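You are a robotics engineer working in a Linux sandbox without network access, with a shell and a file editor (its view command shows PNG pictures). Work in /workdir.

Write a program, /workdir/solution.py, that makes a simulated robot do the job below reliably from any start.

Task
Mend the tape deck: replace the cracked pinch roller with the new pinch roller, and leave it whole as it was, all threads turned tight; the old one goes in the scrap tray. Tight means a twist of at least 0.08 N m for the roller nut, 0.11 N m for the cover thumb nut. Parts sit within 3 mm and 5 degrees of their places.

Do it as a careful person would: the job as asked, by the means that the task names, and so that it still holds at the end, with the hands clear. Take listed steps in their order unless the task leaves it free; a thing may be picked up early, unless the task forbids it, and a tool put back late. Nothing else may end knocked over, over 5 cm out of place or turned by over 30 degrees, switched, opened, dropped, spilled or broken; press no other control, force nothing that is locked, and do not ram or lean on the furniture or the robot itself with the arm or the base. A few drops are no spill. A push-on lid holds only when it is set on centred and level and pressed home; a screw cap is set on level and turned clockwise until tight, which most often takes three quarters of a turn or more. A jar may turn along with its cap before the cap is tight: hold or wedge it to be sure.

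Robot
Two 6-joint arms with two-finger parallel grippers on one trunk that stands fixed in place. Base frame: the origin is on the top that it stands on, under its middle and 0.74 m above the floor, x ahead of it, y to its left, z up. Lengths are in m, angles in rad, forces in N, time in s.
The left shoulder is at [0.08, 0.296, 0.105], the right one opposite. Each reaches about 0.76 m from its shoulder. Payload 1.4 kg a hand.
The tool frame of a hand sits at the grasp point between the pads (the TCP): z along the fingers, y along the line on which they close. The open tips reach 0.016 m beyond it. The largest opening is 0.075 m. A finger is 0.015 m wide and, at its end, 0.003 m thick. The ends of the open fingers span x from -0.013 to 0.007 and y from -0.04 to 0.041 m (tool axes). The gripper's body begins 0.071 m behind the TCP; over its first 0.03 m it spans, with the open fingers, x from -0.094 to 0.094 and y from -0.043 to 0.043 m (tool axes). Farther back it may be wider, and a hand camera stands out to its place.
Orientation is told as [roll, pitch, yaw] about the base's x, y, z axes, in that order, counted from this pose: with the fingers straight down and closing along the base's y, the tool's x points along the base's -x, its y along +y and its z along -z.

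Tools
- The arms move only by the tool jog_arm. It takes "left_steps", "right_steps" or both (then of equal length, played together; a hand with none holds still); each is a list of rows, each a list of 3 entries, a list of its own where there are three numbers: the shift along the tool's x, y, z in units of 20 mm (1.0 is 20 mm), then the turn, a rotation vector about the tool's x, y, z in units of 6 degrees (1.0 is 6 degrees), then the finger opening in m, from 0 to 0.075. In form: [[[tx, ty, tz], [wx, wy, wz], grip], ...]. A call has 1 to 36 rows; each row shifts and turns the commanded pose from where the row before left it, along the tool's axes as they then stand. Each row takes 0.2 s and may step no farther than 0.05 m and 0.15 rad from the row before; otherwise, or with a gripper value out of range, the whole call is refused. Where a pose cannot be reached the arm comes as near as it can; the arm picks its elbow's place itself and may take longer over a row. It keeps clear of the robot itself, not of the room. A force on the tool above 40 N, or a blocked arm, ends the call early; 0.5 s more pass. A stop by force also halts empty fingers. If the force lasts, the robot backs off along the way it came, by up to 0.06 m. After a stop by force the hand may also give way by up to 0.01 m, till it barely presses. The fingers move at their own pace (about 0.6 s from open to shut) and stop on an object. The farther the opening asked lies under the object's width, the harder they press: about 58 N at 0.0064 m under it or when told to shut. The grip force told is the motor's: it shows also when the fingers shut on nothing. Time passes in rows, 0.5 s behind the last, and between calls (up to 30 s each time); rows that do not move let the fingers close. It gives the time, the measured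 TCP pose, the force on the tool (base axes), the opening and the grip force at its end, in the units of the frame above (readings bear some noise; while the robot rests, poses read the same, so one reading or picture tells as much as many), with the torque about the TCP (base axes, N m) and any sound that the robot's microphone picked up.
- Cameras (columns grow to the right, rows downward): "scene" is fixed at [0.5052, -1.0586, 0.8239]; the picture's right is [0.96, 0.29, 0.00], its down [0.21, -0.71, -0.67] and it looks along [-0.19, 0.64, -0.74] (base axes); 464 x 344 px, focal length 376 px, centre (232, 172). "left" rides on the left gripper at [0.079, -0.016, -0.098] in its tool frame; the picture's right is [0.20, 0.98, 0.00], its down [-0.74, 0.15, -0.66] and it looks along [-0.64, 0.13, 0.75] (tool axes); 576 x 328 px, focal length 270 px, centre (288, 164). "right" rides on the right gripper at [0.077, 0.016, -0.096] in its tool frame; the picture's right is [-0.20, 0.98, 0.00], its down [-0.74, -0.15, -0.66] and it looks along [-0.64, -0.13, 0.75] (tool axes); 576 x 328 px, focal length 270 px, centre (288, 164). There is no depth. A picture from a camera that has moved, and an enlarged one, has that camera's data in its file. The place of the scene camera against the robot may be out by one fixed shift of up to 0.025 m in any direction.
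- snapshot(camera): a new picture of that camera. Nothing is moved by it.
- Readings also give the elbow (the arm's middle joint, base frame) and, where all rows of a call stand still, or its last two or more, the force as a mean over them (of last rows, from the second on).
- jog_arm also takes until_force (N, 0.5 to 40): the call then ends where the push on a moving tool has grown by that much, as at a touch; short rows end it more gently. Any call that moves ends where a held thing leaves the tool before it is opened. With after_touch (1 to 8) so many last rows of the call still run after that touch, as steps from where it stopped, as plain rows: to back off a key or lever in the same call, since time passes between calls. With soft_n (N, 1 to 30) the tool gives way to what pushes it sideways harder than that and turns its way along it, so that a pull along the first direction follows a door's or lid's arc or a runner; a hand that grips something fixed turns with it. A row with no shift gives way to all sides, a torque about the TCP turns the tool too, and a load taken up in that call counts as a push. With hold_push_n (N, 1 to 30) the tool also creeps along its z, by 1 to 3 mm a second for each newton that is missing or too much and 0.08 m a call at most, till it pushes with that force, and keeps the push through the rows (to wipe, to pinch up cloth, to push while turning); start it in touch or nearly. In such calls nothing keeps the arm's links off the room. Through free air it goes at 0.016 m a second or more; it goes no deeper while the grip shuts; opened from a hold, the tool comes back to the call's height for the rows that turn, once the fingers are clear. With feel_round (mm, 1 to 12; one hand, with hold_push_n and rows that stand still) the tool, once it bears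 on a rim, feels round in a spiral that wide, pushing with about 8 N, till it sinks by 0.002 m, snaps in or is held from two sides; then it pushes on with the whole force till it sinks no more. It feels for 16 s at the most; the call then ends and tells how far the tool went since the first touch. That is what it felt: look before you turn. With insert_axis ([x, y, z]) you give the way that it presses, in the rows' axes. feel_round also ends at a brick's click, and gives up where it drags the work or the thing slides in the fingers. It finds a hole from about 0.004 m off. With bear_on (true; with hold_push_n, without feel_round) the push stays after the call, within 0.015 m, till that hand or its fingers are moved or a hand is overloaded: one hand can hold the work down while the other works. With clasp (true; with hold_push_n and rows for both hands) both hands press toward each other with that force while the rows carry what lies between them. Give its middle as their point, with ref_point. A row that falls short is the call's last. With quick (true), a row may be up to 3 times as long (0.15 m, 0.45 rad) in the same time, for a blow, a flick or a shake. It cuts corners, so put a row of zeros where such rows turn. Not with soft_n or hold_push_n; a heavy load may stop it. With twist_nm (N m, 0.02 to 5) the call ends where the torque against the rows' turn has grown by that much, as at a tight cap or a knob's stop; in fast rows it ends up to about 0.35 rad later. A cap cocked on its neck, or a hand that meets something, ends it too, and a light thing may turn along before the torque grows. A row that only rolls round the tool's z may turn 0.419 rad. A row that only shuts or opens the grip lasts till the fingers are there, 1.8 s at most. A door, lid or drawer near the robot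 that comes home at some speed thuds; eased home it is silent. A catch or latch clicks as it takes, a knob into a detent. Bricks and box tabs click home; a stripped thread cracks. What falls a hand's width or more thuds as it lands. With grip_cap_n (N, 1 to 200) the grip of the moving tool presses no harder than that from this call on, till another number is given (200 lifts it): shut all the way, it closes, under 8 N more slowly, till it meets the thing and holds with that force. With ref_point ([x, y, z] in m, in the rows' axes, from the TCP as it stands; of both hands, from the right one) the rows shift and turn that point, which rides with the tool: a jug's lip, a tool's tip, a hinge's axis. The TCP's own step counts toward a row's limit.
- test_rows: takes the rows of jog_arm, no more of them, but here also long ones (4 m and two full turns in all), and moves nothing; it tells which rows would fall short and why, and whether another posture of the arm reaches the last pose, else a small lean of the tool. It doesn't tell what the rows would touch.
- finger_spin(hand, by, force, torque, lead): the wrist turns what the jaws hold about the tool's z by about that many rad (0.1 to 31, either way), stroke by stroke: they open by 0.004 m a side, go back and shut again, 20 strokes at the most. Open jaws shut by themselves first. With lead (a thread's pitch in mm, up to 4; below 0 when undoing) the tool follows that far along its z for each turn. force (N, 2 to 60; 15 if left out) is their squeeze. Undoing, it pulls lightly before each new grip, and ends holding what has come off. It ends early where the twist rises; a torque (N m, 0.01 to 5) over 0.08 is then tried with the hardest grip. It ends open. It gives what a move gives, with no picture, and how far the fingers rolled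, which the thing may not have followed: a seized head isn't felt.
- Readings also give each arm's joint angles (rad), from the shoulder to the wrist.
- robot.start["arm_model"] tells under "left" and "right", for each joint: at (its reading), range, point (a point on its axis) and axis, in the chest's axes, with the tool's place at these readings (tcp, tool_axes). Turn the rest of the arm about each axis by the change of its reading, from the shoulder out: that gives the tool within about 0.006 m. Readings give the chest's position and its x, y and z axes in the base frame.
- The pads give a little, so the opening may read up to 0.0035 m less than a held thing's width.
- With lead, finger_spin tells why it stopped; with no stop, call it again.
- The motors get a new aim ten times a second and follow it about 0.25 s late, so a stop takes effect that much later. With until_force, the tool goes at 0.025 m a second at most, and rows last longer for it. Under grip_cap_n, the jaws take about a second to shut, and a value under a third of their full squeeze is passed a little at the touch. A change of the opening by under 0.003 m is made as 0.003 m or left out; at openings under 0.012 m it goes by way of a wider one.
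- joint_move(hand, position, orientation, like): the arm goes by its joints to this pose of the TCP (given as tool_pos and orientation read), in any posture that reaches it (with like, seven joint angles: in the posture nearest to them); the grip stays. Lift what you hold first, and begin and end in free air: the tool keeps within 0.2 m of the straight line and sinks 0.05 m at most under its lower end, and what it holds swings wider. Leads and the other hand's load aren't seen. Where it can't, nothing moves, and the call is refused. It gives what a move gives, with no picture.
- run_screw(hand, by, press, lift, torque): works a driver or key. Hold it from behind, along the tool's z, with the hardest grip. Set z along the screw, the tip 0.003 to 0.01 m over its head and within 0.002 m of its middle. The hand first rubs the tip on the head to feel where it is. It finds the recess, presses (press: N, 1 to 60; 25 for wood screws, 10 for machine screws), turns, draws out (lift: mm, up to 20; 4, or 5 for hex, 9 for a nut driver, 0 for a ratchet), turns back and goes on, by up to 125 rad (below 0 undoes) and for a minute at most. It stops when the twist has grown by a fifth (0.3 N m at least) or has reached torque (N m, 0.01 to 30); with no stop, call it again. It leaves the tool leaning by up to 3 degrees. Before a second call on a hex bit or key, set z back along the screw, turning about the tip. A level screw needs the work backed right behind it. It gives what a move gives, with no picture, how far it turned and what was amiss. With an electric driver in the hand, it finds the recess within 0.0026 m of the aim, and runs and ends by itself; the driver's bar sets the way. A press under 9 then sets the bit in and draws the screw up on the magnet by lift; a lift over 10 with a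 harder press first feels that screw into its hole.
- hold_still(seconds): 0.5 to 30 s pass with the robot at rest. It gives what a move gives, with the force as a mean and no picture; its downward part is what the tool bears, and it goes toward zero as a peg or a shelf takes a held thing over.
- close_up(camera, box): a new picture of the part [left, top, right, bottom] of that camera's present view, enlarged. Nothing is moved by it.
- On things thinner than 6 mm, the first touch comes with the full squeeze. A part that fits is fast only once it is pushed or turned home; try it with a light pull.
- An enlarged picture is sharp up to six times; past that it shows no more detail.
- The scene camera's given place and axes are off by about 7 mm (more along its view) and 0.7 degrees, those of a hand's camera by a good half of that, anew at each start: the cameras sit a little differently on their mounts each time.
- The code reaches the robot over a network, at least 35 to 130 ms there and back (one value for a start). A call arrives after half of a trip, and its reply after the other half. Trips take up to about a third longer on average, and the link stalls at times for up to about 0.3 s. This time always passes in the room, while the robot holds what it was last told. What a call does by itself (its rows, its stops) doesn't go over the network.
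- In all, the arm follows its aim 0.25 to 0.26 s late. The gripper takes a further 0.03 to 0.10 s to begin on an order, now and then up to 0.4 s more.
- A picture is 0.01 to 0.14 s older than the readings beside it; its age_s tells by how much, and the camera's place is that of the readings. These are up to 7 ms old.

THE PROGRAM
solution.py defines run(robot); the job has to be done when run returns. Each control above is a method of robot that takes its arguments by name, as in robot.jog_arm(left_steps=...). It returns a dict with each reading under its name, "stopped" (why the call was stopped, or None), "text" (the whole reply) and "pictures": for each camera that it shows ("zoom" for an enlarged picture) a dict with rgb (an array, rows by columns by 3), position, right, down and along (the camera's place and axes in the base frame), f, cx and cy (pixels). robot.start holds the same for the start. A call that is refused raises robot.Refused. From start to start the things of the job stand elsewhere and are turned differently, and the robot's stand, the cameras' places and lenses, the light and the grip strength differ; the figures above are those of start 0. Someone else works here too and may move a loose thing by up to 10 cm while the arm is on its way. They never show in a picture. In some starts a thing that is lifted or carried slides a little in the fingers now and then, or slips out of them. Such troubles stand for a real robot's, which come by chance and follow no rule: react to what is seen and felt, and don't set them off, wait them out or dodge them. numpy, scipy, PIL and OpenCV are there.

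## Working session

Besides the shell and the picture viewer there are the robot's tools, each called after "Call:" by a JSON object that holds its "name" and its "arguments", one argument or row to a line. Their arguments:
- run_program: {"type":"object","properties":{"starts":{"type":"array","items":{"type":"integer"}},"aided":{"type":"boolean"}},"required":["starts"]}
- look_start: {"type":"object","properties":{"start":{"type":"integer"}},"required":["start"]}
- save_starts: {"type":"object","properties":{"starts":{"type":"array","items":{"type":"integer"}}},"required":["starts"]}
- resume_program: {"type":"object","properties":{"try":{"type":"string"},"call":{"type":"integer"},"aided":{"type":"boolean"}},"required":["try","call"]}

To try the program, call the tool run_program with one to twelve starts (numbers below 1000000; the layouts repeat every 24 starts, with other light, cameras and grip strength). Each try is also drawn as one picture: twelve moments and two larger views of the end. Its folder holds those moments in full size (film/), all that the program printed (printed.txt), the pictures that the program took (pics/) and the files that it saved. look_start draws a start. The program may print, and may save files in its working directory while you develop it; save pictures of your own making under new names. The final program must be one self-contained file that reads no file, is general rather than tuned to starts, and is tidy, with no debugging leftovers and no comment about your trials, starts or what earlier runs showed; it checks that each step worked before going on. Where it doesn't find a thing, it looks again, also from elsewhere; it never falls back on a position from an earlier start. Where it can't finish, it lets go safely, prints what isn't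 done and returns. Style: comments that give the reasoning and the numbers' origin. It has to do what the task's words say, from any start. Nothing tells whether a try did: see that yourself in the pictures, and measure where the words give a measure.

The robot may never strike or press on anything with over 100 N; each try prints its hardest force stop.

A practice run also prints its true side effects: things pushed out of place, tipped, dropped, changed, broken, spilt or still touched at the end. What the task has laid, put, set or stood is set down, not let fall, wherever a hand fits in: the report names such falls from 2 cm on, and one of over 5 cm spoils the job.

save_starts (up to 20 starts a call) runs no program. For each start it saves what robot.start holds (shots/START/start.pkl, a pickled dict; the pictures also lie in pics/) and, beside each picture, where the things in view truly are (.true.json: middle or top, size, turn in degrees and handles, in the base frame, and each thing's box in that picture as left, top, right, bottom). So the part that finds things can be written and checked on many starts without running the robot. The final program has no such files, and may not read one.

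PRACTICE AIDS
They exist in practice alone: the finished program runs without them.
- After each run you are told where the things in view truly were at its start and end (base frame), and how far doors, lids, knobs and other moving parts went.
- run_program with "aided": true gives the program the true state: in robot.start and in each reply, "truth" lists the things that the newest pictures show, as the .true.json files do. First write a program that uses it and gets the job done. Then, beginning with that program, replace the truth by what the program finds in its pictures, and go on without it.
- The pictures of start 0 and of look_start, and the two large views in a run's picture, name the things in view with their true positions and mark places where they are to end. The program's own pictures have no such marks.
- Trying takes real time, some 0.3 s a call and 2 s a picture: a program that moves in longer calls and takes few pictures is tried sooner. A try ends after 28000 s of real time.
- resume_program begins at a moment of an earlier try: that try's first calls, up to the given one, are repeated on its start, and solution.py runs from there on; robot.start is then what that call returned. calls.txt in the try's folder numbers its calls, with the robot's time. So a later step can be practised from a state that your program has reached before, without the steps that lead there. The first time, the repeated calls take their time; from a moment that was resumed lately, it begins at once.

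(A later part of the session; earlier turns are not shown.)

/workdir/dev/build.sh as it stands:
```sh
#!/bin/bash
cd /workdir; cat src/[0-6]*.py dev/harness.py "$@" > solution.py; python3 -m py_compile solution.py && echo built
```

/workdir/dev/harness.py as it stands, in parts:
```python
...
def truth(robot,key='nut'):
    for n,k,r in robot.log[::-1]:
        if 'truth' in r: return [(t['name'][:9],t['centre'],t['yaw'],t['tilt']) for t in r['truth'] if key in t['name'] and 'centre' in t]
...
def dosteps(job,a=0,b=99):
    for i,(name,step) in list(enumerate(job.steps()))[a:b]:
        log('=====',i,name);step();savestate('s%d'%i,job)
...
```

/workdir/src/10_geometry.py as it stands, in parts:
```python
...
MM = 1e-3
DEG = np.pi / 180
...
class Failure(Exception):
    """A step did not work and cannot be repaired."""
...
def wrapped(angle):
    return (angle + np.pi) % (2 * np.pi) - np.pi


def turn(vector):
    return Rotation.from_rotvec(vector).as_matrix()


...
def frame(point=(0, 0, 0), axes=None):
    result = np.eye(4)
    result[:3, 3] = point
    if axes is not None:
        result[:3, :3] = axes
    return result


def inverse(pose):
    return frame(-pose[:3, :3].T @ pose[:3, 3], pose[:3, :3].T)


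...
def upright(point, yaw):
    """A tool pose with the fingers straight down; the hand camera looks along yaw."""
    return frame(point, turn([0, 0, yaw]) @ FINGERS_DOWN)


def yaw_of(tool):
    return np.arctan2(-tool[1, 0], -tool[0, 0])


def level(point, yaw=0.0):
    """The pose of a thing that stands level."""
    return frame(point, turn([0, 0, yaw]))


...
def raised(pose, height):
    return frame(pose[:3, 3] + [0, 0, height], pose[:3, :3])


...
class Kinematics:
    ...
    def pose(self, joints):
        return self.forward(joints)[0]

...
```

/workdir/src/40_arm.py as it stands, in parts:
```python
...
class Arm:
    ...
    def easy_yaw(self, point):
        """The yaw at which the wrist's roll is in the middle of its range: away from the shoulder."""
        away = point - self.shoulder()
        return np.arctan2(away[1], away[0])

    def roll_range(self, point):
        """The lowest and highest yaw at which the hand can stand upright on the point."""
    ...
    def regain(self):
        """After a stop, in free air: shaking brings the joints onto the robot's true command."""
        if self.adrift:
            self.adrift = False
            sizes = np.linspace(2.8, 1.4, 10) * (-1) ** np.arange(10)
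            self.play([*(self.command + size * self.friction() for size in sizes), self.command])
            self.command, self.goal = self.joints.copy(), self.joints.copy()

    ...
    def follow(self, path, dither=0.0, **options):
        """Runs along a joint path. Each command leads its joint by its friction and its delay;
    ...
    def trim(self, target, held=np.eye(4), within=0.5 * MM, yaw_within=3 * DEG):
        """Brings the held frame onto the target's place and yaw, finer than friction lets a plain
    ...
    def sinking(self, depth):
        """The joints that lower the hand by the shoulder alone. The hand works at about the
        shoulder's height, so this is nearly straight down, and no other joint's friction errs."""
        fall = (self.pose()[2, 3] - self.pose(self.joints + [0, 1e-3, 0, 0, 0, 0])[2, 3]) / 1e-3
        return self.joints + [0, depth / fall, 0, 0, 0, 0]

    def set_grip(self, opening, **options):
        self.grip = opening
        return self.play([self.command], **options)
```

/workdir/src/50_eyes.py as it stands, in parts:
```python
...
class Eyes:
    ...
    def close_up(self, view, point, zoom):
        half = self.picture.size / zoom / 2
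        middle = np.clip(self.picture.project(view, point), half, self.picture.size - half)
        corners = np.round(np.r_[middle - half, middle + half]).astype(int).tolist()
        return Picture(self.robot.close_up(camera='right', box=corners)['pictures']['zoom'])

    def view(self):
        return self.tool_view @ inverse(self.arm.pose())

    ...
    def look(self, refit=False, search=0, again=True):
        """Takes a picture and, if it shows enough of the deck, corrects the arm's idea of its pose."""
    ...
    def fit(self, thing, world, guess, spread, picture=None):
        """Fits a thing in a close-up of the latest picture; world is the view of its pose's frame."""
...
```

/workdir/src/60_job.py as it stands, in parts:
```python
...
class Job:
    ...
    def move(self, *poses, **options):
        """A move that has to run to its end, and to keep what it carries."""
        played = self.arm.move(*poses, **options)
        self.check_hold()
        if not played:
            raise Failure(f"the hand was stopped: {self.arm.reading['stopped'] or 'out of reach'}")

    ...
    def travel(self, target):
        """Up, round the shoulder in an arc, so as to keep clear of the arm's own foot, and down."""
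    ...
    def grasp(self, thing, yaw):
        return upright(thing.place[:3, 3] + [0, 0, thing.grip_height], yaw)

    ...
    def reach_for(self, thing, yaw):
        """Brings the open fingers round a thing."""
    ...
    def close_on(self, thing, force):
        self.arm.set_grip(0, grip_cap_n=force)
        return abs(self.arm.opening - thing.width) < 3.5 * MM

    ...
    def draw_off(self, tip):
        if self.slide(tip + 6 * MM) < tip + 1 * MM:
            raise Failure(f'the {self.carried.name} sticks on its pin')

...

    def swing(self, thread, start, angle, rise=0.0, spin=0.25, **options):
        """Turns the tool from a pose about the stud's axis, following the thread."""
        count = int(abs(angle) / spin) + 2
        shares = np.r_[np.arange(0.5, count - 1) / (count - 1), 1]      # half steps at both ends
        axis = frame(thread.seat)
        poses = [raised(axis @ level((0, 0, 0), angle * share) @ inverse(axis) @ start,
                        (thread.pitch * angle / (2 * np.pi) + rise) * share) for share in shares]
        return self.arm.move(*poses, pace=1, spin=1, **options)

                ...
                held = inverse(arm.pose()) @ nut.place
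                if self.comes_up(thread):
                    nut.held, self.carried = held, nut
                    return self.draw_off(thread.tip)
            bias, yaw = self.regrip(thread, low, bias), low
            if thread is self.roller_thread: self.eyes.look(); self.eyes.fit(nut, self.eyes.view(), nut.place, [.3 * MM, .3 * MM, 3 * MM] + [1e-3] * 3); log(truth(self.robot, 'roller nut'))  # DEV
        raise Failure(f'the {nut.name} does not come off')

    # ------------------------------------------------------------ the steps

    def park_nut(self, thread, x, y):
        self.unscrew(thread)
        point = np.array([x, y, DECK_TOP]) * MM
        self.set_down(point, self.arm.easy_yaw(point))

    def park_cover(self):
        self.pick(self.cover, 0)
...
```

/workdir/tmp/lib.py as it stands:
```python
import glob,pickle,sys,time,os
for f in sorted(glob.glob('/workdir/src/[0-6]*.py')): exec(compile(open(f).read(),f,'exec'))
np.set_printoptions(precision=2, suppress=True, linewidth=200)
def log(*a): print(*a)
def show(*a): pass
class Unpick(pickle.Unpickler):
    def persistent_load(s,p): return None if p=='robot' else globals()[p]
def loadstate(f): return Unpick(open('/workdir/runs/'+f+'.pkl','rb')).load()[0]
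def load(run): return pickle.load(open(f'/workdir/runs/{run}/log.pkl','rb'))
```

```bash
cd /workdir && sed -n '/===== 3/,$p' runs/016_start5/trace.txt | grep -v "^ \|^<\|look\|fit" | cut -c1-150 | head -60; echo; sed -n '/===== 3/,$p' runs/016_start20/trace.txt | grep -v "^ \|^<\|look\|fit" | cut -c1-150 | tail -16
```

```text
[87 163s] ===== 3 take off the right thumb nut
[89 166s]   search right thumb nut 0.88 [ 71.   0. 123.]
[95 172s] at right thumb nut err [-0.2 -0.4  0.7] yaw 21.7 tilt [0.3 0.1] F 0.1 0.4 -0.3 M -0.02 -0.02 0.02 w 37.1 0.2
[97 176s] turned 0.34 err [2.8 0.  0.2] yaw 144.6 tilt [-0.6 -0.4] F -0.7 -0.8 1.0 M -0.05 -0.24 0.0 w 21.2 30.4
[99 181s] back err [2.  0.9 1.2] yaw -98.5 tilt [0.4 0. ] F 1.3 0.8 0.5 M 0.0 -0.02 0.0 w 37.3 0.1
[103 189s] turned 1.02 err [ 1.   1.3 -0.1] yaw 144.5 tilt [ 0.1 -0.4] F 1.0 -0.9 0.0 M -0.01 0.12 0.0 w 21.2 29.4
[105 193s] back err [ 0.8 -0.5  0.6] yaw -98.5 tilt [ 0.3 -0.1] F 0.1 -0.3 0.2 M 0.02 0.03 -0.04 w 37.3 0.0
[107 199s] turned 1.69 err [ 0.8  0.8 -0.6] yaw 144.7 tilt [-0.  -0.1] F 1.3 0.1 0.3 M -0.03 -0.06 -0.01 w 22.0 30.5
[109 204s] back err [ 2.1 -1.6 -0.1] yaw -98.4 tilt [ 0.1 -0.1] F 0.6 -0.7 -0.1 M 0.02 -0.01 -0.03 w 36.9 0.1
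[113 212s] turned 2.37 err [ 1.   0.4 -1. ] yaw 144.8 tilt [-0.3 -0.9] F 0.9 -0.9 0.1 M -0.07 0.04 -0.02 w 21.1 29.8
[115 216s] back err [ 3.1 -2.6  0.3] yaw -98.6 tilt [ 0.2 -0.1] F -0.5 -0.7 0.5 M 0.01 0.02 0.0 w 37.1 0.1
[119 224s] turned 3.04 err [ 1.3  0.2 -0.3] yaw 144.4 tilt [-0.1 -1. ] F 1.0 0.0 0.6 M -0.02 0.03 0.0 w 22.0 30.1
[121 229s] back err [ 0.  -3.2  0.4] yaw -98.6 tilt [0.2 0.1] F -0.5 1.1 -0.1 M -0.02 0.0 -0.01 w 36.9 0.1
[126 238s] turned 3.72 err [ 1.   0.8 -2.7] yaw 144.5 tilt [-0.1 -1.1] F 0.0 -0.3 0.0 M 0.0 0.05 0.03 w 21.6 30.1
[128 242s] back err [ 0.6 -3.1  0.4] yaw -98.6 tilt [0.1 0. ] F -0.3 -0.6 0.2 M 0.0 -0.01 0.0 w 36.5 0.0
[132 251s] turned 4.39 err [ 1.1  0.7 -1.2] yaw 144.5 tilt [-0.6 -0.7] F 0.7 1.3 1.4 M -0.12 0.02 -0.04 w 21.1 30.6
[134 255s] back err [-0.  -2.7  0.7] yaw -98.7 tilt [0.3 0.2] F 1.0 0.8 1.1 M 0.0 -0.02 0.0 w 37.1 0.1
[140 265s] turned 5.07 err [ 1.2  0.8 -1.8] yaw 144.4 tilt [-0.2 -0.9] F 0.6 0.2 1.0 M -0.04 0.12 -0.05 w 21.4 29.5
[141 267s] pull -0.1 err [-0.4  0.4 -0.1] yaw 144.4 tilt [-0.7  0.3] F 0.5 0.0 -0.5 M 0.03 -0.04 -0.04 w 21.4 29.6
[144 273s] back err [ 0.  -3.9 -1.7] yaw -98.7 tilt [0.1 0.2] F 0.7 0.4 0.3 M 0.02 0.0 -0.03 w 37.4 0.2
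[147 280s] turned 5.74 err [ 0.5  0.9 -1.7] yaw 144.4 tilt [-0.7 -0.2] F 0.8 0.0 -0.1 M -0.02 0.0 -0.03 w 22.0 30.7
[148 282s] pull -0.3 err [-0.6  0.9 -0.3] yaw 144.3 tilt [-1.   0.9] F -1.1 -0.7 0.0 M 0.07 -0.19 -0.02 w 22.0 31.0
[151 288s] back err [ 1.  -3.9  0.1] yaw -98.5 tilt [0.1 0.2] F 0.8 -0.4 -0.5 M 0.0 0.02 0.02 w 36.9 0.0
[155 296s] turned 6.42 err [0.2 0.9 2.3] yaw 144.5 tilt [-0.3 -1.2] F 1.3 0.2 0.3 M -0.01 0.03 0.02 w 22.0 30.1
[156 298s] pull 2.0 err [1.2 0.8 2. ] yaw 144.6 tilt [-1.  0.] F 1.9 -0.4 0.1 M -0.01 0.01 -0.01 w 21.8 30.3
[159 304s] back err [ 0.2 -2.3 -0.3] yaw -98.7 tilt [0.1 0.3] F 0.8 0.7 -0.4 M 0.03 0.0 -0.03 w 36.7 0.0
[162 311s] turned 7.09 err [ 1.6  1.2 -1.3] yaw 143.1 tilt [ 0.2 -0.4] F 0.3 0.4 0.4 M 0.01 0.06 -0.19 w 22.0 29.4
[163 313s] pull 0.1 err [-0.1  0.5  0.1] yaw 142.7 tilt [-0.3  0.8] F -0.8 0.2 -0.3 M 0.0 -0.23 -0.03 w 22.0 30.0
[166 319s] back err [ 0.6 -2.8  0.8] yaw -98.5 tilt [-0.2 -0. ] F 0.3 -0.7 0.2 M 0.02 0.0 0.01 w 37.1 0.2
[170 327s] turned 7.77 err [0.3 0.8 0.4] yaw 144.5 tilt [ 0.7 -0.3] F -0.3 0.1 -0.1 M -0.03 0.0 -0.01 w 21.2 29.9
[171 329s] pull 0.8 err [0.7 0.8 0.8] yaw 144.6 tilt [0.  1.1] F -0.2 0.7 -0.1 M 0.02 0.04 0.0 w 21.2 30.6
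[174 335s] back err [ 2.1 -3.   0.2] yaw -98.4 tilt [-0.2  0. ] F -0.2 -1.0 0.7 M -0.02 0.01 0.02 w 37.3 0.1
[184 347s]    !! jog_arm {'stopped': 'stopped in row 8 (right hand): the held thing left the tool; the commanded pose is now the measured one'}
[184 347s] turned 8.44 err [17.1  0.4 -0.9] yaw 13.4 tilt [-1.6 -4.2] F 2.0 0.0 -1.7 M -0.02 0.02 0.0 w 0.0 24.8
[185 349s] pull 3.7 err [ 1.3 -0.   3.7] yaw 13.6 tilt [-1.6 -4.2] F -1.4 -0.1 -0.8 M -0.02 0.01 -0.01 w 0.0 25.5
[186 351s]  thumb nut', lambda: self.park_nut(right, 66, 64)),


[125 252s] turned 4.44 err [ 1.9 -1.3  0.3] yaw 143.7 tilt [-1.2 -0.8] F -0.5 -1.2 0.0 M 0.05 0.05 -0.01 w 21.8 31.2
[127 257s] back err [-3.   0.9 -1. ] yaw -101.7 tilt [0.4 0.2] F 0.3 -0.2 0.5 M -0.01 0.03 0.01 w 36.7 0.1
[131 266s] turned 5.13 err [ 1.4 -1.1 -1.2] yaw 144.1 tilt [-0.9 -0.8] F 0.1 0.1 -0.6 M -0.01 -0.02 -0.02 w 21.8 26.6
[132 268s] pull 0.2 err [-0.  -0.3  0.2] yaw 144.3 tilt [-1.  -0.6] F -0.2 0.5 -2.5 M -0.05 -0.07 -0.04 w 21.8 26.5
[135 274s] back err [-2.7  1.1  0.4] yaw -101.7 tilt [0.4 0.2] F 0.0 -1.1 -0.6 M -0.02 -0.02 -0.02 w 37.1 0.1
[138 281s] turned 5.81 err [ 1.4 -0.5 -0.1] yaw 143.8 tilt [-0.6  0.3] F 0.4 -0.6 0.9 M 0.02 -0.03 -0.01 w 22.1 25.9
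[139 283s] pull 0.3 err [-0.  -0.   0.3] yaw 143.9 tilt [-1.   1.1] F 0.1 -0.8 -0.5 M 0.01 -0.24 -0.01 w 22.1 27.2
[142 290s] back err [-1.6  1.7  0.4] yaw -101.7 tilt [0.4 0. ] F 0.7 -0.9 0.2 M 0.02 -0.02 0.01 w 37.1 0.0
[145 297s] turned 6.49 err [ 0.9  0.  -0.1] yaw 144.4 tilt [-0.8  0.4] F 0.5 0.3 0.1 M 0.0 0.02 0.03 w 21.8 26.4
[146 299s] pull 2.2 err [-0.4  0.2  2.2] yaw 144.3 tilt [-1.   1.1] F 0.4 0.1 0.0 M -0.02 -0.01 0.01 w 21.8 26.3
[149 306s] back err [-0.3  1.5 -0.3] yaw -101.7 tilt [0.4 0. ] F 0.8 -0.7 0.6 M 0.03 -0.01 0.02 w 36.4 0.1
[152 313s]    !! jog_arm {'stopped': 'stopped in row 17 (right hand): the held thing left the tool; the commanded pose is now the measured one'}
[152 313s] turned 7.18 err [-7.3 14.  -2.2] yaw 128.3 tilt [2.6 2.6] F -1.1 0.9 -0.1 M -0.01 0.04 0.01 w 0.0 41.3
[153 315s] pull 6.9 err [0.4 0.3 6.9] yaw 127.3 tilt [2.8 2.4] F 0.6 -0.2 0.5 M 0.02 -0.03 0.01 w 0.0 41.8
[154 316s]  thumb nut', lambda: self.park_nut(right, 66, 64)),
```

```bash
cd /workdir && for s in 2 5 20; do echo start $s; grep "pull\|slid\|=====\|down p" runs/016_start$s/trace.txt | cut -c1-150; done; sed -n '/===== 4/,$p' runs/016_start2/trace.txt | grep -v "^ \|^<" | cut -c1-170 | head -70
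```

```text
start 2
[0 0s] ===== 0 find the deck
[5 6s] ===== 1 calibrate
[15 21s] ===== 2 take off the left thumb nut
[57 116s] pull 0.3 err [-0.4  0.4  0.3] yaw 162.4 tilt [-1.   1.1] F 0.7 0.1 0.2 M 0.04 -0.13 0.03 w 21.1 27.1
[64 132s] pull 0.3 err [-0.1 -0.3  0.3] yaw 162.2 tilt [-1.2  1. ] F 0.5 -0.1 -0.2 M 0.01 -0.15 -0.02 w 21.1 29.5
[71 148s] pull 4.1 err [-0.3  0.5  4.1] yaw 162.3 tilt [-0.2  0.7] F 0.2 -0.3 0.5 M 0.0 -0.01 0.0 w 21.1 28.2
[72 150s] slid p [-72.1   0.3 147.5] yaw 162.4 tilt [0.2 0.3] F 0.3 -0.5 -1.2 M -0.04 0.04 0.01 w 21.1 27.9 [-0.8 -1.  -0.3]
[76 156s] down p [-65.   65.4  85.8] yaw 47.4 tilt [ 0.4 -0.4] F 1.4 0.7 1.3 M 0.05 -0.01 0.0 w 21.1 28.0 [ 0.6  0.6 -1.5]
[79 157s] ===== 3 take off the right thumb nut
[122 254s] pull 0.3 err [-0.3  0.2  0.3] yaw 142.5 tilt [-0.4  0.6] F 1.3 -1.3 -0.8 M 0.02 -0.17 -0.03 w 21.8 28.2
[131 271s] pull 0.3 err [-0.3  0.4  0.3] yaw 142.4 tilt [-0.3  0.6] F 0.8 -0.7 -0.5 M -0.01 -0.15 -0.02 w 21.8 28.2
[140 289s] pull 7.4 err [-1.4  0.2  7.4] yaw 142.7 tilt [-0.  -0.8] F -0.2 0.0 -0.8 M 0.0 0.0 -0.03 w 21.8 28.1
[141 290s] slid p [ 67.2   0.5 153.4] yaw 142.8 tilt [ 0.3 -1.1] F 0.2 0.0 0.4 M -0.01 0.0 0.01 w 21.8 28.4 [-1.6  0.1  2.3]
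[145 297s] down p [65.8 65.5 87.2] yaw 30.7 tilt [-1.9  1.2] F 0.7 0.0 0.9 M 0.0 -0.01 -0.02 w 21.8 28.2 [-0.4  1.  -1.3]
[148 298s] ===== 4 take off the cover
[157 312s] slid p [ -2.5   0.4 151.8] yaw -0.8 tilt [-1.  1.] F 0.5 -0.8 -1.1 M 0.02 -0.01 0.03 w 55.7 23.3 [-1.3  0.4  0.1]
[160 318s] down p [ -2.  132.8  89.1] yaw 90.3 tilt [-0.6 -0.7] F -0.4 -0.4 -0.1 M -0.04 0.03 0.01 w 55.7 23.2 [-1.9  1.7 -1.2]
[162 319s] ===== 5 take off the roller nut
[182 349s] pull 0.3 err [-0.5 -0.2  0.3] yaw 145.9 tilt [-0.6  1.6] F -1.0 -1.1 -0.3 M -0.04 -0.03 -0.01 w 22.3 27.9
[190 363s] pull 0.4 err [-0.6  0.1  0.4] yaw 145.8 tilt [-1.2  1.1] F 0.0 -0.6 0.9 M 0.03 -0.17 -0.04 w 22.8 28.7
[200 380s] pull 0.1 err [-0.5 -0.3  0.1] yaw 146.1 tilt [-0.9  1.2] F -0.1 -1.1 0.5 M -0.03 -0.1 0.0 w 22.3 29.9
[209 396s] pull 0.2 err [-0.3 -0.1  0.2] yaw 146.0 tilt [-0.9  1. ] F -0.5 -1.3 0.8 M 0.02 -0.16 0.03 w 23.0 28.8
[218 411s] pull 0.3 err [-0.4 -0.1  0.3] yaw 146.0 tilt [-0.5  0.3] F -1.0 0.3 -0.1 M -0.03 -0.08 0.01 w 22.3 27.6
[228 428s] pull 0.5 err [-0.4  0.4  0.5] yaw 146.1 tilt [-0.8  0.7] F 0.5 -0.2 0.2 M -0.06 -0.06 0.01 w 22.3 29.0
    log('=====',i,name);step();savestate('s%d'%i,job)
start 5
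[0 0s] ===== 0 find the deck
[5 6s] ===== 1 calibrate
[15 20s] ===== 2 take off the left thumb nut
[65 123s] pull 0.1 err [-0.5 -0.2  0.1] yaw 163.1 tilt [-0.5  1.5] F -0.3 -1.3 -6.8 M 0.04 -0.14 0.01 w 21.1 29.8
[72 138s] pull 0.0 err [-0.2 -0.3  0. ] yaw 162.3 tilt [-1.   1.5] F 0.2 -1.9 -4.3 M 0.06 -0.07 0.0 w 21.1 29.9
[79 154s] pull 6.5 err [-2.5  0.1  6.5] yaw 162.8 tilt [0.2 0.5] F 0.7 0.2 0.0 M -0.01 0.03 -0.03 w 21.1 30.6
[80 156s] slid p [-73.5   2.6 148.6] yaw 162.5 tilt [ 1.9 -1.8] F -0.4 -0.6 -0.7 M -0.01 -0.03 -0.05 w 21.1 30.9 [0.5 1.8 1.7]
[84 162s] down p [-64.4  66.   85. ] yaw 47.5 tilt [ 1.7 -0.9] F 1.0 0.3 3.1 M -0.06 -0.05 -0.03 w 21.1 30.4 [0.5 1.1 0.3]
[87 163s] ===== 3 take off the right thumb nut
[141 267s] pull -0.1 err [-0.4  0.4 -0.1] yaw 144.4 tilt [-0.7  0.3] F 0.5 0.0 -0.5 M 0.03 -0.04 -0.04 w 21.4 29.6
[148 282s] pull -0.3 err [-0.6  0.9 -0.3] yaw 144.3 tilt [-1.   0.9] F -1.1 -0.7 0.0 M 0.07 -0.19 -0.02 w 22.0 31.0
[156 298s] pull 2.0 err [1.2 0.8 2. ] yaw 144.6 tilt [-1.  0.] F 1.9 -0.4 0.1 M -0.01 0.01 -0.01 w 21.8 30.3
[163 313s] pull 0.1 err [-0.1  0.5  0.1] yaw 142.7 tilt [-0.3  0.8] F -0.8 0.2 -0.3 M 0.0 -0.23 -0.03 w 22.0 30.0
[171 329s] pull 0.8 err [0.7 0.8 0.8] yaw 144.6 tilt [0.  1.1] F -0.2 0.7 -0.1 M 0.02 0.04 0.0 w 21.2 30.6
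[185 349s] pull 3.7 err [ 1.3 -0.   3.7] yaw 13.6 tilt [-1.6 -4.2] F -1.4 -0.1 -0.8 M -0.02 0.01 -0.01 w 0.0 25.5
    if self.slide(tip + 6 * MM) < tip + 1 * MM:
  File "solution.py", line 947, in slide
start 20
[0 0s] ===== 0 find the deck
[5 6s] ===== 1 calibrate
[15 21s] ===== 2 take off the left thumb nut
[55 117s] pull 0.4 err [-0.1  0.2  0.4] yaw 164.0 tilt [-1.1  1.1] F 1.1 -0.2 -6.1 M -0.03 -0.2 0.03 w 21.1 31.6
[63 133s] pull 0.4 err [-1.1  0.7  0.4] yaw 163.9 tilt [-1.5  1.7] F 0.5 -1.7 -4.2 M 0.05 -0.17 0.03 w 21.1 32.0
[71 151s] pull 4.8 err [-0.2 -0.4  4.8] yaw 163.6 tilt [-0.5  1.1] F -0.1 1.0 -1.1 M 0.0 -0.02 -0.02 w 21.1 25.8
[72 152s] slid p [-71.   -0.4 149. ] yaw 163.6 tilt [-0.2  0.9] F -0.5 -0.7 -0.1 M 0.0 0.0 0.03 w 21.1 26.4 [-0.7 -0.8  0.6]
[76 159s] down p [-63.8  65.   85.4] yaw 47.6 tilt [-0.4  0.5] F 0.2 -0.6 2.7 M -0.01 -0.05 -0.01 w 21.1 25.9 [ 1.1 -0.1 -1.1]
[79 160s] ===== 3 take off the right thumb nut
[132 268s] pull 0.2 err [-0.  -0.3  0.2] yaw 144.3 tilt [-1.  -0.6] F -0.2 0.5 -2.5 M -0.05 -0.07 -0.04 w 21.8 26.5
[139 283s] pull 0.3 err [-0.  -0.   0.3] yaw 143.9 tilt [-1.   1.1] F 0.1 -0.8 -0.5 M 0.01 -0.24 -0.01 w 22.1 27.2
[146 299s] pull 2.2 err [-0.4  0.2  2.2] yaw 144.3 tilt [-1.   1.1] F 0.4 0.1 0.0 M -0.02 -0.01 0.01 w 21.8 26.3
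[153 315s] pull 6.9 err [0.4 0.3 6.9] yaw 127.3 tilt [2.8 2.4] F 0.6 -0.2 0.5 M 0.02 -0.03 0.01 w 0.0 41.8
    if self.slide(tip + 6 * MM) < tip + 1 * MM:
  File "solution.py", line 947, in slide
[148 298s] ===== 4 take off the cover
[150 301s]   look 0.96 163 [-0.  -1.9 -0.8] [ 0.2 -0.1 -0. ]
[150 301s]   search head cover 0.84 [ -1.   0. 110.]
[150 301s]   fit head cover 0.92 151/174 [-0.8 -0.1 68.9] d [ 0.2 -0.1 -0.1] [ 0. -0. -1.]
[152 305s]   look 1.00 36 [-0.4  0.7  0.8] [-0.5  0.1 -0. ]
[154 307s] at head cover err [-0.5  0.1 -0.4] yaw -0.9 tilt [-0.7  0.6] F 0.4 -0.2 -0.3 M 0.0 0.0 0.01 w 70.8 0.0
[156 309s]   look 1.00 26 [-0.3  0.5 -0.3] [ 0.  -0.4 -0. ]
[156 309s]   fit head cover 0.77 73/174 [-0.5 -0.3 68.8] d [ 0.3 -0.2 -0.1] [-0.   0.   0.4]
[156 309s] holds p [-1.3 -0.1 90.5] yaw -0.9 tilt [-0.7  0.6] F 0.2 -0.4 -0.1 M -0.04 -0.05 0.03 w 55.7 23.7 held [-1.1  0.1 21.7]
[157 312s] slid p [ -2.5   0.4 151.8] yaw -0.8 tilt [-1.  1.] F 0.5 -0.8 -1.1 M 0.02 -0.01 0.03 w 55.7 23.3 [-1.3  0.4  0.1]
[159 316s]   look 0.97 119 [-0.7  1.5  1.3] [-0.4 -0.5 -0.1]
[159 316s]   fit head cover 0.89 85/174 [-1.1  0.1 21.8] d [-0.  -0.   0.1] [-0.  0.  0.]
[160 318s] down p [ -2.  132.8  89.1] yaw 90.3 tilt [-0.6 -0.7] F -0.4 -0.4 -0.1 M -0.04 0.03 0.01 w 55.7 23.2 [-1.9  1.7 -1.2]
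[162 319s]   look 0.97 91 [-0.5  1.4  0.4] [ 0.  -0.1  0.2]
[162 319s]   fit head cover 0.92 110/174 [ -2.7 134.7  68.1] d [-0.8  1.  -0.4] [-0.   0.   0.1]
[162 319s] STATE s4 real 784
[162 319s] ===== 5 take off the roller nut
[164 322s]   look 0.92 139 [ 0.6 -2.1 -1.3] [0.2 0.5 0. ]
[164 322s]   search roller nut 0.89 [ 19.5  -3.5 105.2]
[165 322s]   fit roller nut 0.96 80/83 [19.7 -4.  94. ] d [ 0.2 -0.5 -0. ] [-0.  0. -0.]
[167 325s]   look 0.81 75 [-0.3  0.  -0.3] [ 0.  -0.1 -0.1]
[170 328s] at roller nut err [-0.5  0.1  0.5] yaw 22.9 tilt [-0.5 -0.1] F 0.2 0.2 0.7 M 0.02 -0.03 0.0 w 37.8 0.1
[172 333s] turned 0.34 err [0.3 0.2 0.6] yaw 146.0 tilt [ 0.1 -0.4] F 0.7 -0.7 0.6 M 0.04 0.01 -0.03 w 22.0 28.7
[174 337s] back err [-0.3  1.1  2.6] yaw -100.2 tilt [ 0.2 -0.1] F 0.0 0.3 -0.5 M -0.03 0.05 0.02 w 37.9 0.0
[178 340s]   look 0.90 109 [-1.1 -1.2 -0.5] [-0.3  0.2 -0.1]
[179 340s]   fit roller nut 0.89 74/83 [19.9 -3.9 94.2] d [ 0.2  0.  -0.1] [-0.  0. -0.]
[179 340s] [('roller nu', [0.31, -0.398, 0.099], 65.0, 0)]
[181 347s] turned 1.03 err [-0.8 -0.2 -1. ] yaw 146.0 tilt [-0.   0.8] F 0.3 -0.3 -0.1 M -0.13 0.04 0.01 w 22.3 27.2
[182 349s] pull 0.3 err [-0.5 -0.2  0.3] yaw 145.9 tilt [-0.6  1.6] F -1.0 -1.1 -0.3 M -0.04 -0.03 -0.01 w 22.3 27.9
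[185 355s] back err [-0.2  0.4 -0.1] yaw -100.1 tilt [-0.1 -0.1] F 0.3 0.5 -0.2 M -0.02 -0.02 0.03 w 38.2 0.0
[186 355s]   look 0.91 114 [-0.  -0.1  0.2] [-0.1  0.1  0.1]
[187 355s]   fit roller nut 0.88 73/83 [19.8 -4.  94.8] d [ 0.1 -0.  -0.2] [-0.  0. -0.]
[187 355s] [('roller nu', [0.31, -0.398, 0.1], -49.0, 0)]
[189 361s] turned 1.71 err [ 0.3 -1.4 -0.6] yaw 145.8 tilt [-0.7  0.4] F 0.0 -1.0 -0.1 M 0.0 0.06 -0.02 w 22.8 28.8
[190 363s] pull 0.4 err [-0.6  0.1  0.4] yaw 145.8 tilt [-1.2  1.1] F 0.0 -0.6 0.9 M 0.03 -0.17 -0.04 w 22.8 28.7
[193 370s] back err [0.3 1.4 0.1] yaw -99.8 tilt [0.1 0.1] F 1.0 -0.3 0.7 M 0.01 0.03 0.04 w 37.8 0.3
[196 372s]   look 0.89 110 [-0.1 -0.1 -0.3] [ 0.   0.  -0.1]
[197 372s]   fit roller nut 0.82 68/83 [19.8 -4.  95.5] d [ 0.1  0.  -0.2] [-0.  0. -0.]
[197 372s] [('roller nu', [0.31, -0.398, 0.1], 177.0, 0)]
[199 378s] turned 2.39 err [ 0.  -0.8 -1.2] yaw 146.1 tilt [-0.4  0.6] F -0.2 -1.6 -0.3 M -0.01 0.04 -0.01 w 22.3 29.5
[200 380s] pull 0.1 err [-0.5 -0.3  0.1] yaw 146.1 tilt [-0.9  1.2] F -0.1 -1.1 0.5 M -0.03 -0.1 0.0 w 22.3 29.9
[203 386s] back err [ 1.5  1.1 -0. ] yaw -100.0 tilt [ 0.1 -0. ] F 0.3 0.0 0.0 M -0.04 0.02 0.01 w 38.4 0.1
[205 387s]   look 0.89 114 [0.1 0.2 0. ] [ 0.2 -0.   0. ]
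[206 387s]   fit roller nut 0.86 71/83 [19.9 -3.9 96.2] d [ 0.2  0.  -0.2] [-0.  0.  0.]
[206 387s] [('roller nu', [0.31, -0.398, 0.101], 51.0, 0)]
[208 394s] turned 3.08 err [ 0.7 -1.2 -0.8] yaw 146.1 tilt [-0.3  0.3] F 0.9 0.1 -0.1 M 0.0 0.08 -0.01 w 23.0 28.8
[209 396s] pull 0.2 err [-0.3 -0.1  0.2] yaw 146.0 tilt [-0.9  1. ] F -0.5 -1.3 0.8 M 0.02 -0.16 0.03 w 23.0 28.8
[212 402s] back err [ 1.7  0.6 -0.1] yaw -100.1 tilt [0.2 0. ] F -0.7 -0.7 0.1 M 0.01 0.05 0.02 w 37.9 0.0
[214 403s]   look 0.91 114 [-0.2 -0.3  0.2] [-0.   0.1 -0.1]
[215 403s]   fit roller nut 0.88 73/83 [19.9 -4.  96.7] d [ 0.2 -0.  -0.4] [ 0.  0. -0.]
[215 403s] [('roller nu', [0.31, -0.398, 0.102], -105.0, 0)]
[217 409s] turned 3.76 err [-0.4 -1.2 -0.9] yaw 145.9 tilt [-0.1 -0.1] F 0.0 -1.3 0.2 M -0.02 0.04 0.03 w 22.3 28.1
[218 411s] pull 0.3 err [-0.4 -0.1  0.3] yaw 146.0 tilt [-0.5  0.3] F -1.0 0.3 -0.1 M -0.03 -0.08 0.01 w 22.3 27.6
[221 417s] back err [ 3.5  0.  -0.1] yaw -100.1 tilt [ 0.1 -0.1] F 0.6 1.0 -0.3 M -0.02 0.03 0.01 w 38.4 0.0
[224 419s]   look 0.91 116 [-0.1  0.  -0.1] [-0.1 -0.1  0. ]
[225 419s]   fit roller nut 0.87 72/83 [19.8 -4.  97.2] d [ 0.1 -0.  -0.5] [ 0.  0. -0.]
[225 419s] [('roller nu', [0.31, -0.398, 0.102], 73.0, 0)]
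[227 426s] turned 4.44 err [ 0.  -1.8 -0.9] yaw 146.0 tilt [-0.2  0.1] F 0.2 -0.3 1.0 M -0.02 0.03 -0.01 w 22.3 28.8
[228 428s] pull 0.5 err [-0.4  0.4  0.5] yaw 146.1 tilt [-0.8  0.7] F 0.5 -0.2 0.2 M -0.06 -0.06 0.01 w 22.3 29.0
[231 434s] back err [31.4 -3.8  2.7] yaw -102.0 tilt [-0.3 -5.9] F 2.5 -3.7 0.2 M -0.02 -0.03 0.04 w 37.8 0.0
[242 444s]   look 0.93 125 [ 2.5  0.2 -0.2] [ 0.1 -0.5 -0.1]
[243 444s]   fit roller nut 0.83 39/83 [19.7 -4.  97.8] d [ 0.  -0.1 -0.6] [ 0. -0. -0.]
[243 444s] [('roller nu', [0.31, -0.397, 0.103], 32.0, 0)]
[244 446s] Traceback (most recent call last):
```

```bash
cd /workdir && cat > tmp/q.py <<'EOF'
exec(open('tmp/lib.py').read())
L=load('016_start2')
for i in range(226,245):
    n,k,r=L[i]
    P=r['state'][0]
    print(i,n,len(k.get('right_steps',[])),{a:v for a,v in k.items() if a!='right_steps'},r.get('time'),r.get('right_width'),r.get('right_tool_pos'),r.get('right_ft_force'),r.get('right_moment'),r.get('stopped'))
print(L[231][2]['text'][:1500])
print(np.array([np.r_[a,b,c] for a,b,c in L[231][1]['right_steps']]))
EOF
python3 tmp/q.py; ls runs/016_start2/pics | tail -8
```

```text
226 jog_arm 1 {'grip_cap_n': 30} 421.2 0.0223 [0.314, -0.3988, 0.1205] [-0.6, -0.3, -0.3] [0.02, -0.03, 0.03] None
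227 jog_arm 21 {'quick': True} 426.0 0.0223 [0.3113, -0.3974, 0.1158] [0.2, -0.3, 1.0] [-0.02, 0.03, -0.01] None
228 jog_arm 7 {} 428.0 0.0223 [0.3112, -0.3968, 0.1162] [0.5, -0.2, 0.2] [-0.06, -0.06, 0.01] None
229 jog_arm 4 {} 429.4 0.0223 [0.3116, -0.3967, 0.116] [0.0, -0.9, 0.9] [-0.01, 0.09, 0.03] None
230 jog_arm 1 {} 430.4 0.0382 [0.3115, -0.3967, 0.1161] [-0.6, 0.6, -0.3] [-0.01, 0.0, 0.02] None
231 jog_arm 15 {'quick': True} 434.1 0.0378 [0.3331, -0.4239, 0.1243] [2.5, -3.7, 0.2] [-0.02, -0.03, 0.04] None
232 jog_arm 2 {} 435.1 0.0377 [0.3329, -0.4242, 0.1244] [3.2, -4.7, -1.7] [-0.11, -0.05, 0.05] None
233 jog_arm 2 {} 436.1 0.0377 [0.3328, -0.4243, 0.1244] [2.1, -4.4, -2.6] [-0.12, -0.06, 0.08] None
234 jog_arm 2 {} 437.1 0.0378 [0.3327, -0.4244, 0.1244] [2.0, -3.2, -3.0] [-0.12, -0.11, 0.02] None
235 jog_arm 2 {} 438.1 0.0378 [0.3327, -0.4244, 0.1247] [2.1, -4.3, -2.0] [-0.05, -0.09, 0.08] None
236 jog_arm 2 {} 439.1 0.0377 [0.3326, -0.4246, 0.1246] [2.7, -2.6, -2.6] [-0.14, -0.07, 0.04] None
237 jog_arm 2 {} 440.1 0.0377 [0.3325, -0.4247, 0.1246] [2.0, -4.0, -3.0] [-0.1, -0.08, 0.06] None
238 jog_arm 2 {} 441.1 0.0377 [0.3323, -0.4249, 0.1247] [2.5, -3.5, -3.0] [-0.1, -0.09, 0.03] None
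239 jog_arm 2 {} 442.1 0.0377 [0.3326, -0.4242, 0.1249] [2.7, -3.3, -1.2] [-0.06, 0.01, 0.02] None
240 jog_arm 2 {} 443.1 0.0377 [0.3325, -0.4243, 0.125] [3.2, -4.0, -2.7] [-0.12, -0.07, 0.04] None
241 jog_arm 2 {} 444.1 0.0378 [0.3323, -0.4245, 0.1251] [2.3, -4.4, -2.9] [-0.13, -0.09, 0.05] None
242 snapshot 0 {'camera': 'right'} None None None None None None
243 close_up 0 {'camera': 'right', 'box': [139, 122, 304, 215]} None None None None None None
244 jog_arm 1 {'grip_cap_n': 30} 446.4 0.0 [0.3218, -0.409, 0.1247] [0.2, -2.9, 0.1] [-0.02, -0.01, 0.02] None
time: 434.1
left_tool_pos: [0.2982, 0.2423, 0.1387]
left_orientation: [-0.009, 0.009, -0.007]
left_ft_force: [-0.5, 0.1, -0.2]
left_moment: [0.01, 0.01, -0.02]
left_width: 0.075
left_grip_force: 0.0
left_joint angles: [0.197, 0.066, 0.0, 1.703, 1.377, 1.56, 0.19]
left_elbow: [0.097, 0.293, 0.3679]
right_tool_pos: [0.3331, -0.4239, 0.1243]
right_orientation: [0.104, 0.082, -2.571]
right_ft_force: [2.5, -3.7, 0.2]
right_moment: [-0.02, -0.03, 0.04]
right_width: 0.0378
right_grip_force: 0.0
right_joint angles: [-0.578, -0.093, 0.0, 1.939, 1.166, 1.539, 2.0]
right_elbow: [0.0562, -0.2981, 0.368]
right joints allow a turn about the tool's z of: [0.0, -4.189]
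chest position: [0.0, -0.0001, 0.1051]
chest axes: [[1.0, 0.0, 0.0], [0.0, 1.0, 0.0], [0.0, 0.0, 1.0]]
[[-0.28  0.13  0.1   0.15 -0.11  3.57  0.04]
 [-0.26  0.12  0.04 -0.03  0.02  3.94  0.04]
 [-0.07 -0.08  0.01 -0.    0.01  3.43  0.04]
 [-0.12  0.09 -0.03 -0.09  0.11  3.33  0.04]
 [-0.21 -0.03 -0.03 -0.01  0.02  3.36  0.04]
 [-0.28 -0.06 -0.04  0.01 -0.04  3.38  0.04]
 [-0.3  -0.04 -0.04 -0.01 -0.05  3.41  0.04]
 [-0.04 -0.1  -0.16 -0.1  -0.19  3.43  0.04]
 [-0.37  0.07 -0.03 -0.09 -0.1   3.46  0.04]
 [-0.27 -0.   -0.04 -0.01 -0.02  3.5   0.04]
 [-0.27 -0.01 -0.03  0.01 -0.01  3.53  0.04]
 [-0.24 -0.27 -0.01  0.11 -0.03  2.93  0.04]
 [ 0.02 -0.5   0.03  0.1  -0.05  0.38  0.04]
 [ 0.   -0.13 -0.   -0.01  0.   -0.61  0.04]
 [-0.03  0.36  0.03 -0.11 -0.07 -0.04  0.04]]
265_right.json
265_right.png
266_zoom.json
266_zoom.png
284_right.json
284_right.png
285_zoom.json
285_zoom.png
```

View /workdir/runs/016_start2/pics/284_right.png

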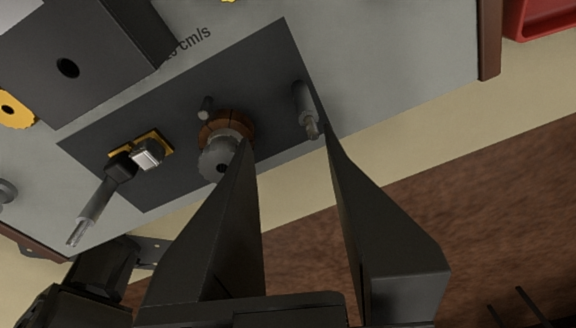

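View /workdir/runs/016_start2/film.png

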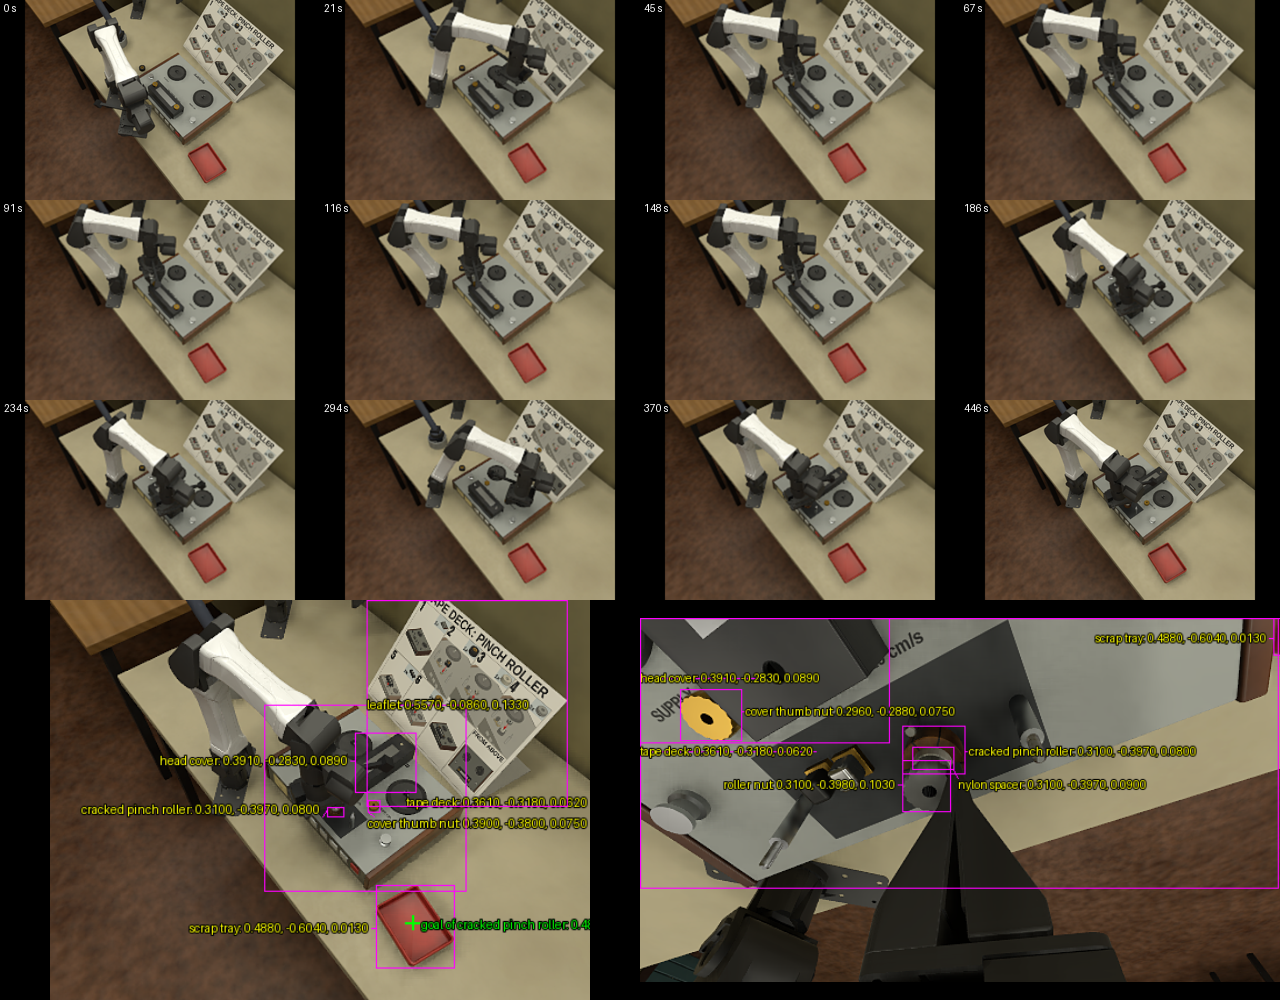

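```bash
cd /workdir
python3 - <<'EOF'
import re
s=open('src/60_job.py').read()
a=s.index("    def swing(self"); b=s.index("    # ------------------------------------------------------------ the steps")
new='''    def stroke(self, thread, angle, spin=0.25, **options):
        """Turns the gripped nut about its stud, following the thread. Returns how far it went."""
        start, axis = self.arm.pose(), frame(thread.seat)
        roll = self.arm.joints[5]
        poses = [raised(axis @ level((0, 0, 0), turned) @ inverse(axis) @ start, thread.pitch * turned / (2 * np.pi))
                 for turned in ramp(angle, spin)]
        self.arm.move(*poses, pace=1, spin=1, **options)
        return roll - self.arm.joints[5]

    def regrip(self, thread, yaw):
        """Opens and swings back to the yaw over the nut: in a fast swing the hand strays by 10 mm."""
        arm, nut = self.arm, thread.nut
        arm.set_grip(nut.width + self.GAP)
        arm.regain()
        now = arm.easy_yaw(thread.seat) + wrapped(yaw_of(arm.pose()) - arm.easy_yaw(thread.seat))
        lift, target = nut.height + 2 * MM, self.grasp(nut, yaw)
        over = [raised(self.grasp(nut, now + turned), lift) for turned in (0, 0, *ramp(yaw - now, 0.42), yaw - now)]
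        self.move(*over, *(raised(target, lift * share) for share in (0.6, 0.25, 0)), pace=1, spin=1)
        show(arm, 'back', target)  # DEV
        arm.trim(target, within=1.5 * MM, yaw_within=10 * DEG)

    def comes_up(self):
        """A light pull: a nut in its thread rises by 0.5 mm at most, a free one goes with the hand."""
        arm = self.arm
        start, joints = arm.pose(), arm.joints
        arm.follow(np.linspace(joints, arm.sinking(-7 * MM), 5)[1:])
        rise = arm.pose()[2, 3] - start[2, 3]
        show(arm, 'pull %.1f' % (rise / MM), start)  # DEV
        if rise < 1.5 * MM:
            arm.follow(joints[None])
        return rise >= 1.5 * MM

    def unscrew(self, thread):
        arm, nut = self.arm, thread.nut
        yaw = arm.easy_yaw(thread.seat)
        self.reach_for(nut, yaw)
        thread.seat[:2] = nut.place[:2, 3]
        low, high = arm.roll_range(self.grasp(nut, 0)[:3, 3])
        turns = 0.0
        while turns < 2 * thread.turns:
            if not self.close_on(nut, 25):
                raise Failure(f'the {nut.name} was not gripped')
            if turns > thread.turns - 0.5:
                held = inverse(arm.pose()) @ nut.place
                if self.comes_up():
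                    nut.held, self.carried = held, nut
                    return self.draw_off(thread.tip)
            # Once loosened, a nut that turns hard is a free one jammed on its stud.
            turns += self.stroke(thread, high - yaw, **({'twist_nm': 0.15} if turns > 1 else {})) / (2 * np.pi)
            nut.place[2, 3] = thread.seat[2] + thread.pitch * min(turns, thread.turns)
            show(arm, 'turned %.2f' % turns, self.grasp(nut, high))  # DEV
            yaw = low
            self.regrip(thread, yaw)
            if thread is self.roller_thread and turns > 3: self.eyes.look(); self.eyes.fit(nut, self.eyes.view(), nut.place, [.3 * MM, .3 * MM, 3 * MM] + [1e-3] * 3); log(truth(self.robot, 'roller nut'))  # DEV
        raise Failure(f'the {nut.name} does not come off')

'''
s=s[:a]+new+s[b:]
open('src/60_job.py','w').write(s)
s=open('src/10_geometry.py').read()
s=s.replace('''def turn(vector):''','''def ramp(total, step):
    """Stations up to the total, at most a step apart, and closer at the start and the end."""
    count = int(abs(total) / step) + 3
    steps = np.minimum(np.minimum(np.arange(1, count + 1), np.arange(count, 0, -1)), 3)
    return total * np.cumsum(steps) / steps.sum()


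def turn(vector):''')
open('src/10_geometry.py','w').write(s)
EOF
cat > dev/e12.py <<'EOF'
def tour(job,pt,yaws):
    for yaw in yaws:
        job.travel(upright((pt[0],pt[1],.15),job.arm.easy_yaw(np.array(pt))+yaw*DEG));job.eyes.look();job.eyes.close_up(job.eyes.view(),pt,3.5);log('TOUR',pt)
def main(robot):
    job=loadstate('016_start2/s4');job.roller_thread.pitch=.8*MM;job.roller_thread.turns=5
    dosteps(job,5,6);tour(job,(.02,-.004,.09),(-90,0,90))
    dosteps(job,6,7);tour(job,(.02,-.004,.09),(-90,0,90));tour(job,(-.118,-.014,.072),(-70,70))
    dosteps(job,7,8);tour(job,(.02,-.004,.09),(-90,0,90));tour(job,(.125,.075,.075),(-70,70))
EOF
dev/build.sh dev/e12.py; python3 - <<'EOF'
exec(open('/workdir/tmp/lib.py').read())
print(ramp(4.2,.25), np.diff(ramp(4.2,.25)).max())
L=load('016_start2');print(L[0][2]['arm_model']['right']['range'])
EOF
sed -n 160,165p runs/016_start2/calls.txt | cut -c1-150
```

```text
built
[0.08 0.25 0.49 0.74 0.99 1.24 1.48 1.73 1.98 2.22 2.47 2.72 2.96 3.21 3.46 3.71 3.95 4.12 4.2 ] 0.24705882352941222
[[-2.58309, 3.01942], [-1.53589, 2.05949], [0.0, 0.0], [0.03491, 3.05433], [-1.53589, 1.53589], [0.03491, 3.10669], [-2.05949, 2.05949]]
160 318.1 s jog_arm
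161 319.1 s jog_arm
162 319.1 s snapshot
163 322.3 s jog_arm
164 322.4 s snapshot
165 322.7 s close_up
```

Call:
{"name": "resume_program", "arguments": {
  "try": "016_start2",
  "call": 162,
  "aided": true
}}

```text
start 2: the program ran to its end; ended at 528 s after 127 calls; force stops 0; side effects: none; picture: runs/017_start2/film.png
truly, at the start (base frame, m): new pinch roller middle [0.159, -0.162, 0.007], turned -79.0 degrees; head cover middle [0.298, -0.381, 0.09], turned -45.0 degrees; cover thumb nut middle [0.249, -0.331, 0.116], turned -45.0 degrees; cover thumb nut middle [0.348, -0.43, 0.117], turned -29.0 degrees; deck scrap top [0.488, -0.604, 0.004], turned -54.0 degrees; tape deck middle [0.361, -0.318, 0.062], turned -45.0 degrees; scrap tray middle [0.488, -0.604, 0.013], turned -54.0 degrees; leaflet middle [0.557, -0.086, 0.133], turned -52.0 degrees
truly, at the end (base frame, m): new pinch roller middle [0.159, -0.162, 0.007], turned -79.0 degrees; nylon spacer middle [0.203, -0.307, 0.072], turned -95.0 degrees; head cover middle [0.391, -0.283, 0.089], turned 46.0 degrees; roller nut middle [0.374, -0.475, 0.074], turned -88.0 degrees; cover thumb nut middle [0.296, -0.288, 0.075], turned 77.0 degrees; cover thumb nut middle [0.39, -0.38, 0.075], turned -145.0 degrees; cracked pinch roller middle [0.31, -0.397, 0.08], turned -45.0 degrees; deck scrap top [0.488, -0.604, 0.004], turned -54.0 degrees; tape deck middle [0.361, -0.318, 0.062], turned -45.0 degrees; scrap tray middle [0.488, -0.604, 0.013], turned -54.0 degrees; leaflet middle [0.557, -0.086, 0.133], turned -52.0 degrees
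EXC <run_path>.Failure: the cracked roller was not found
```

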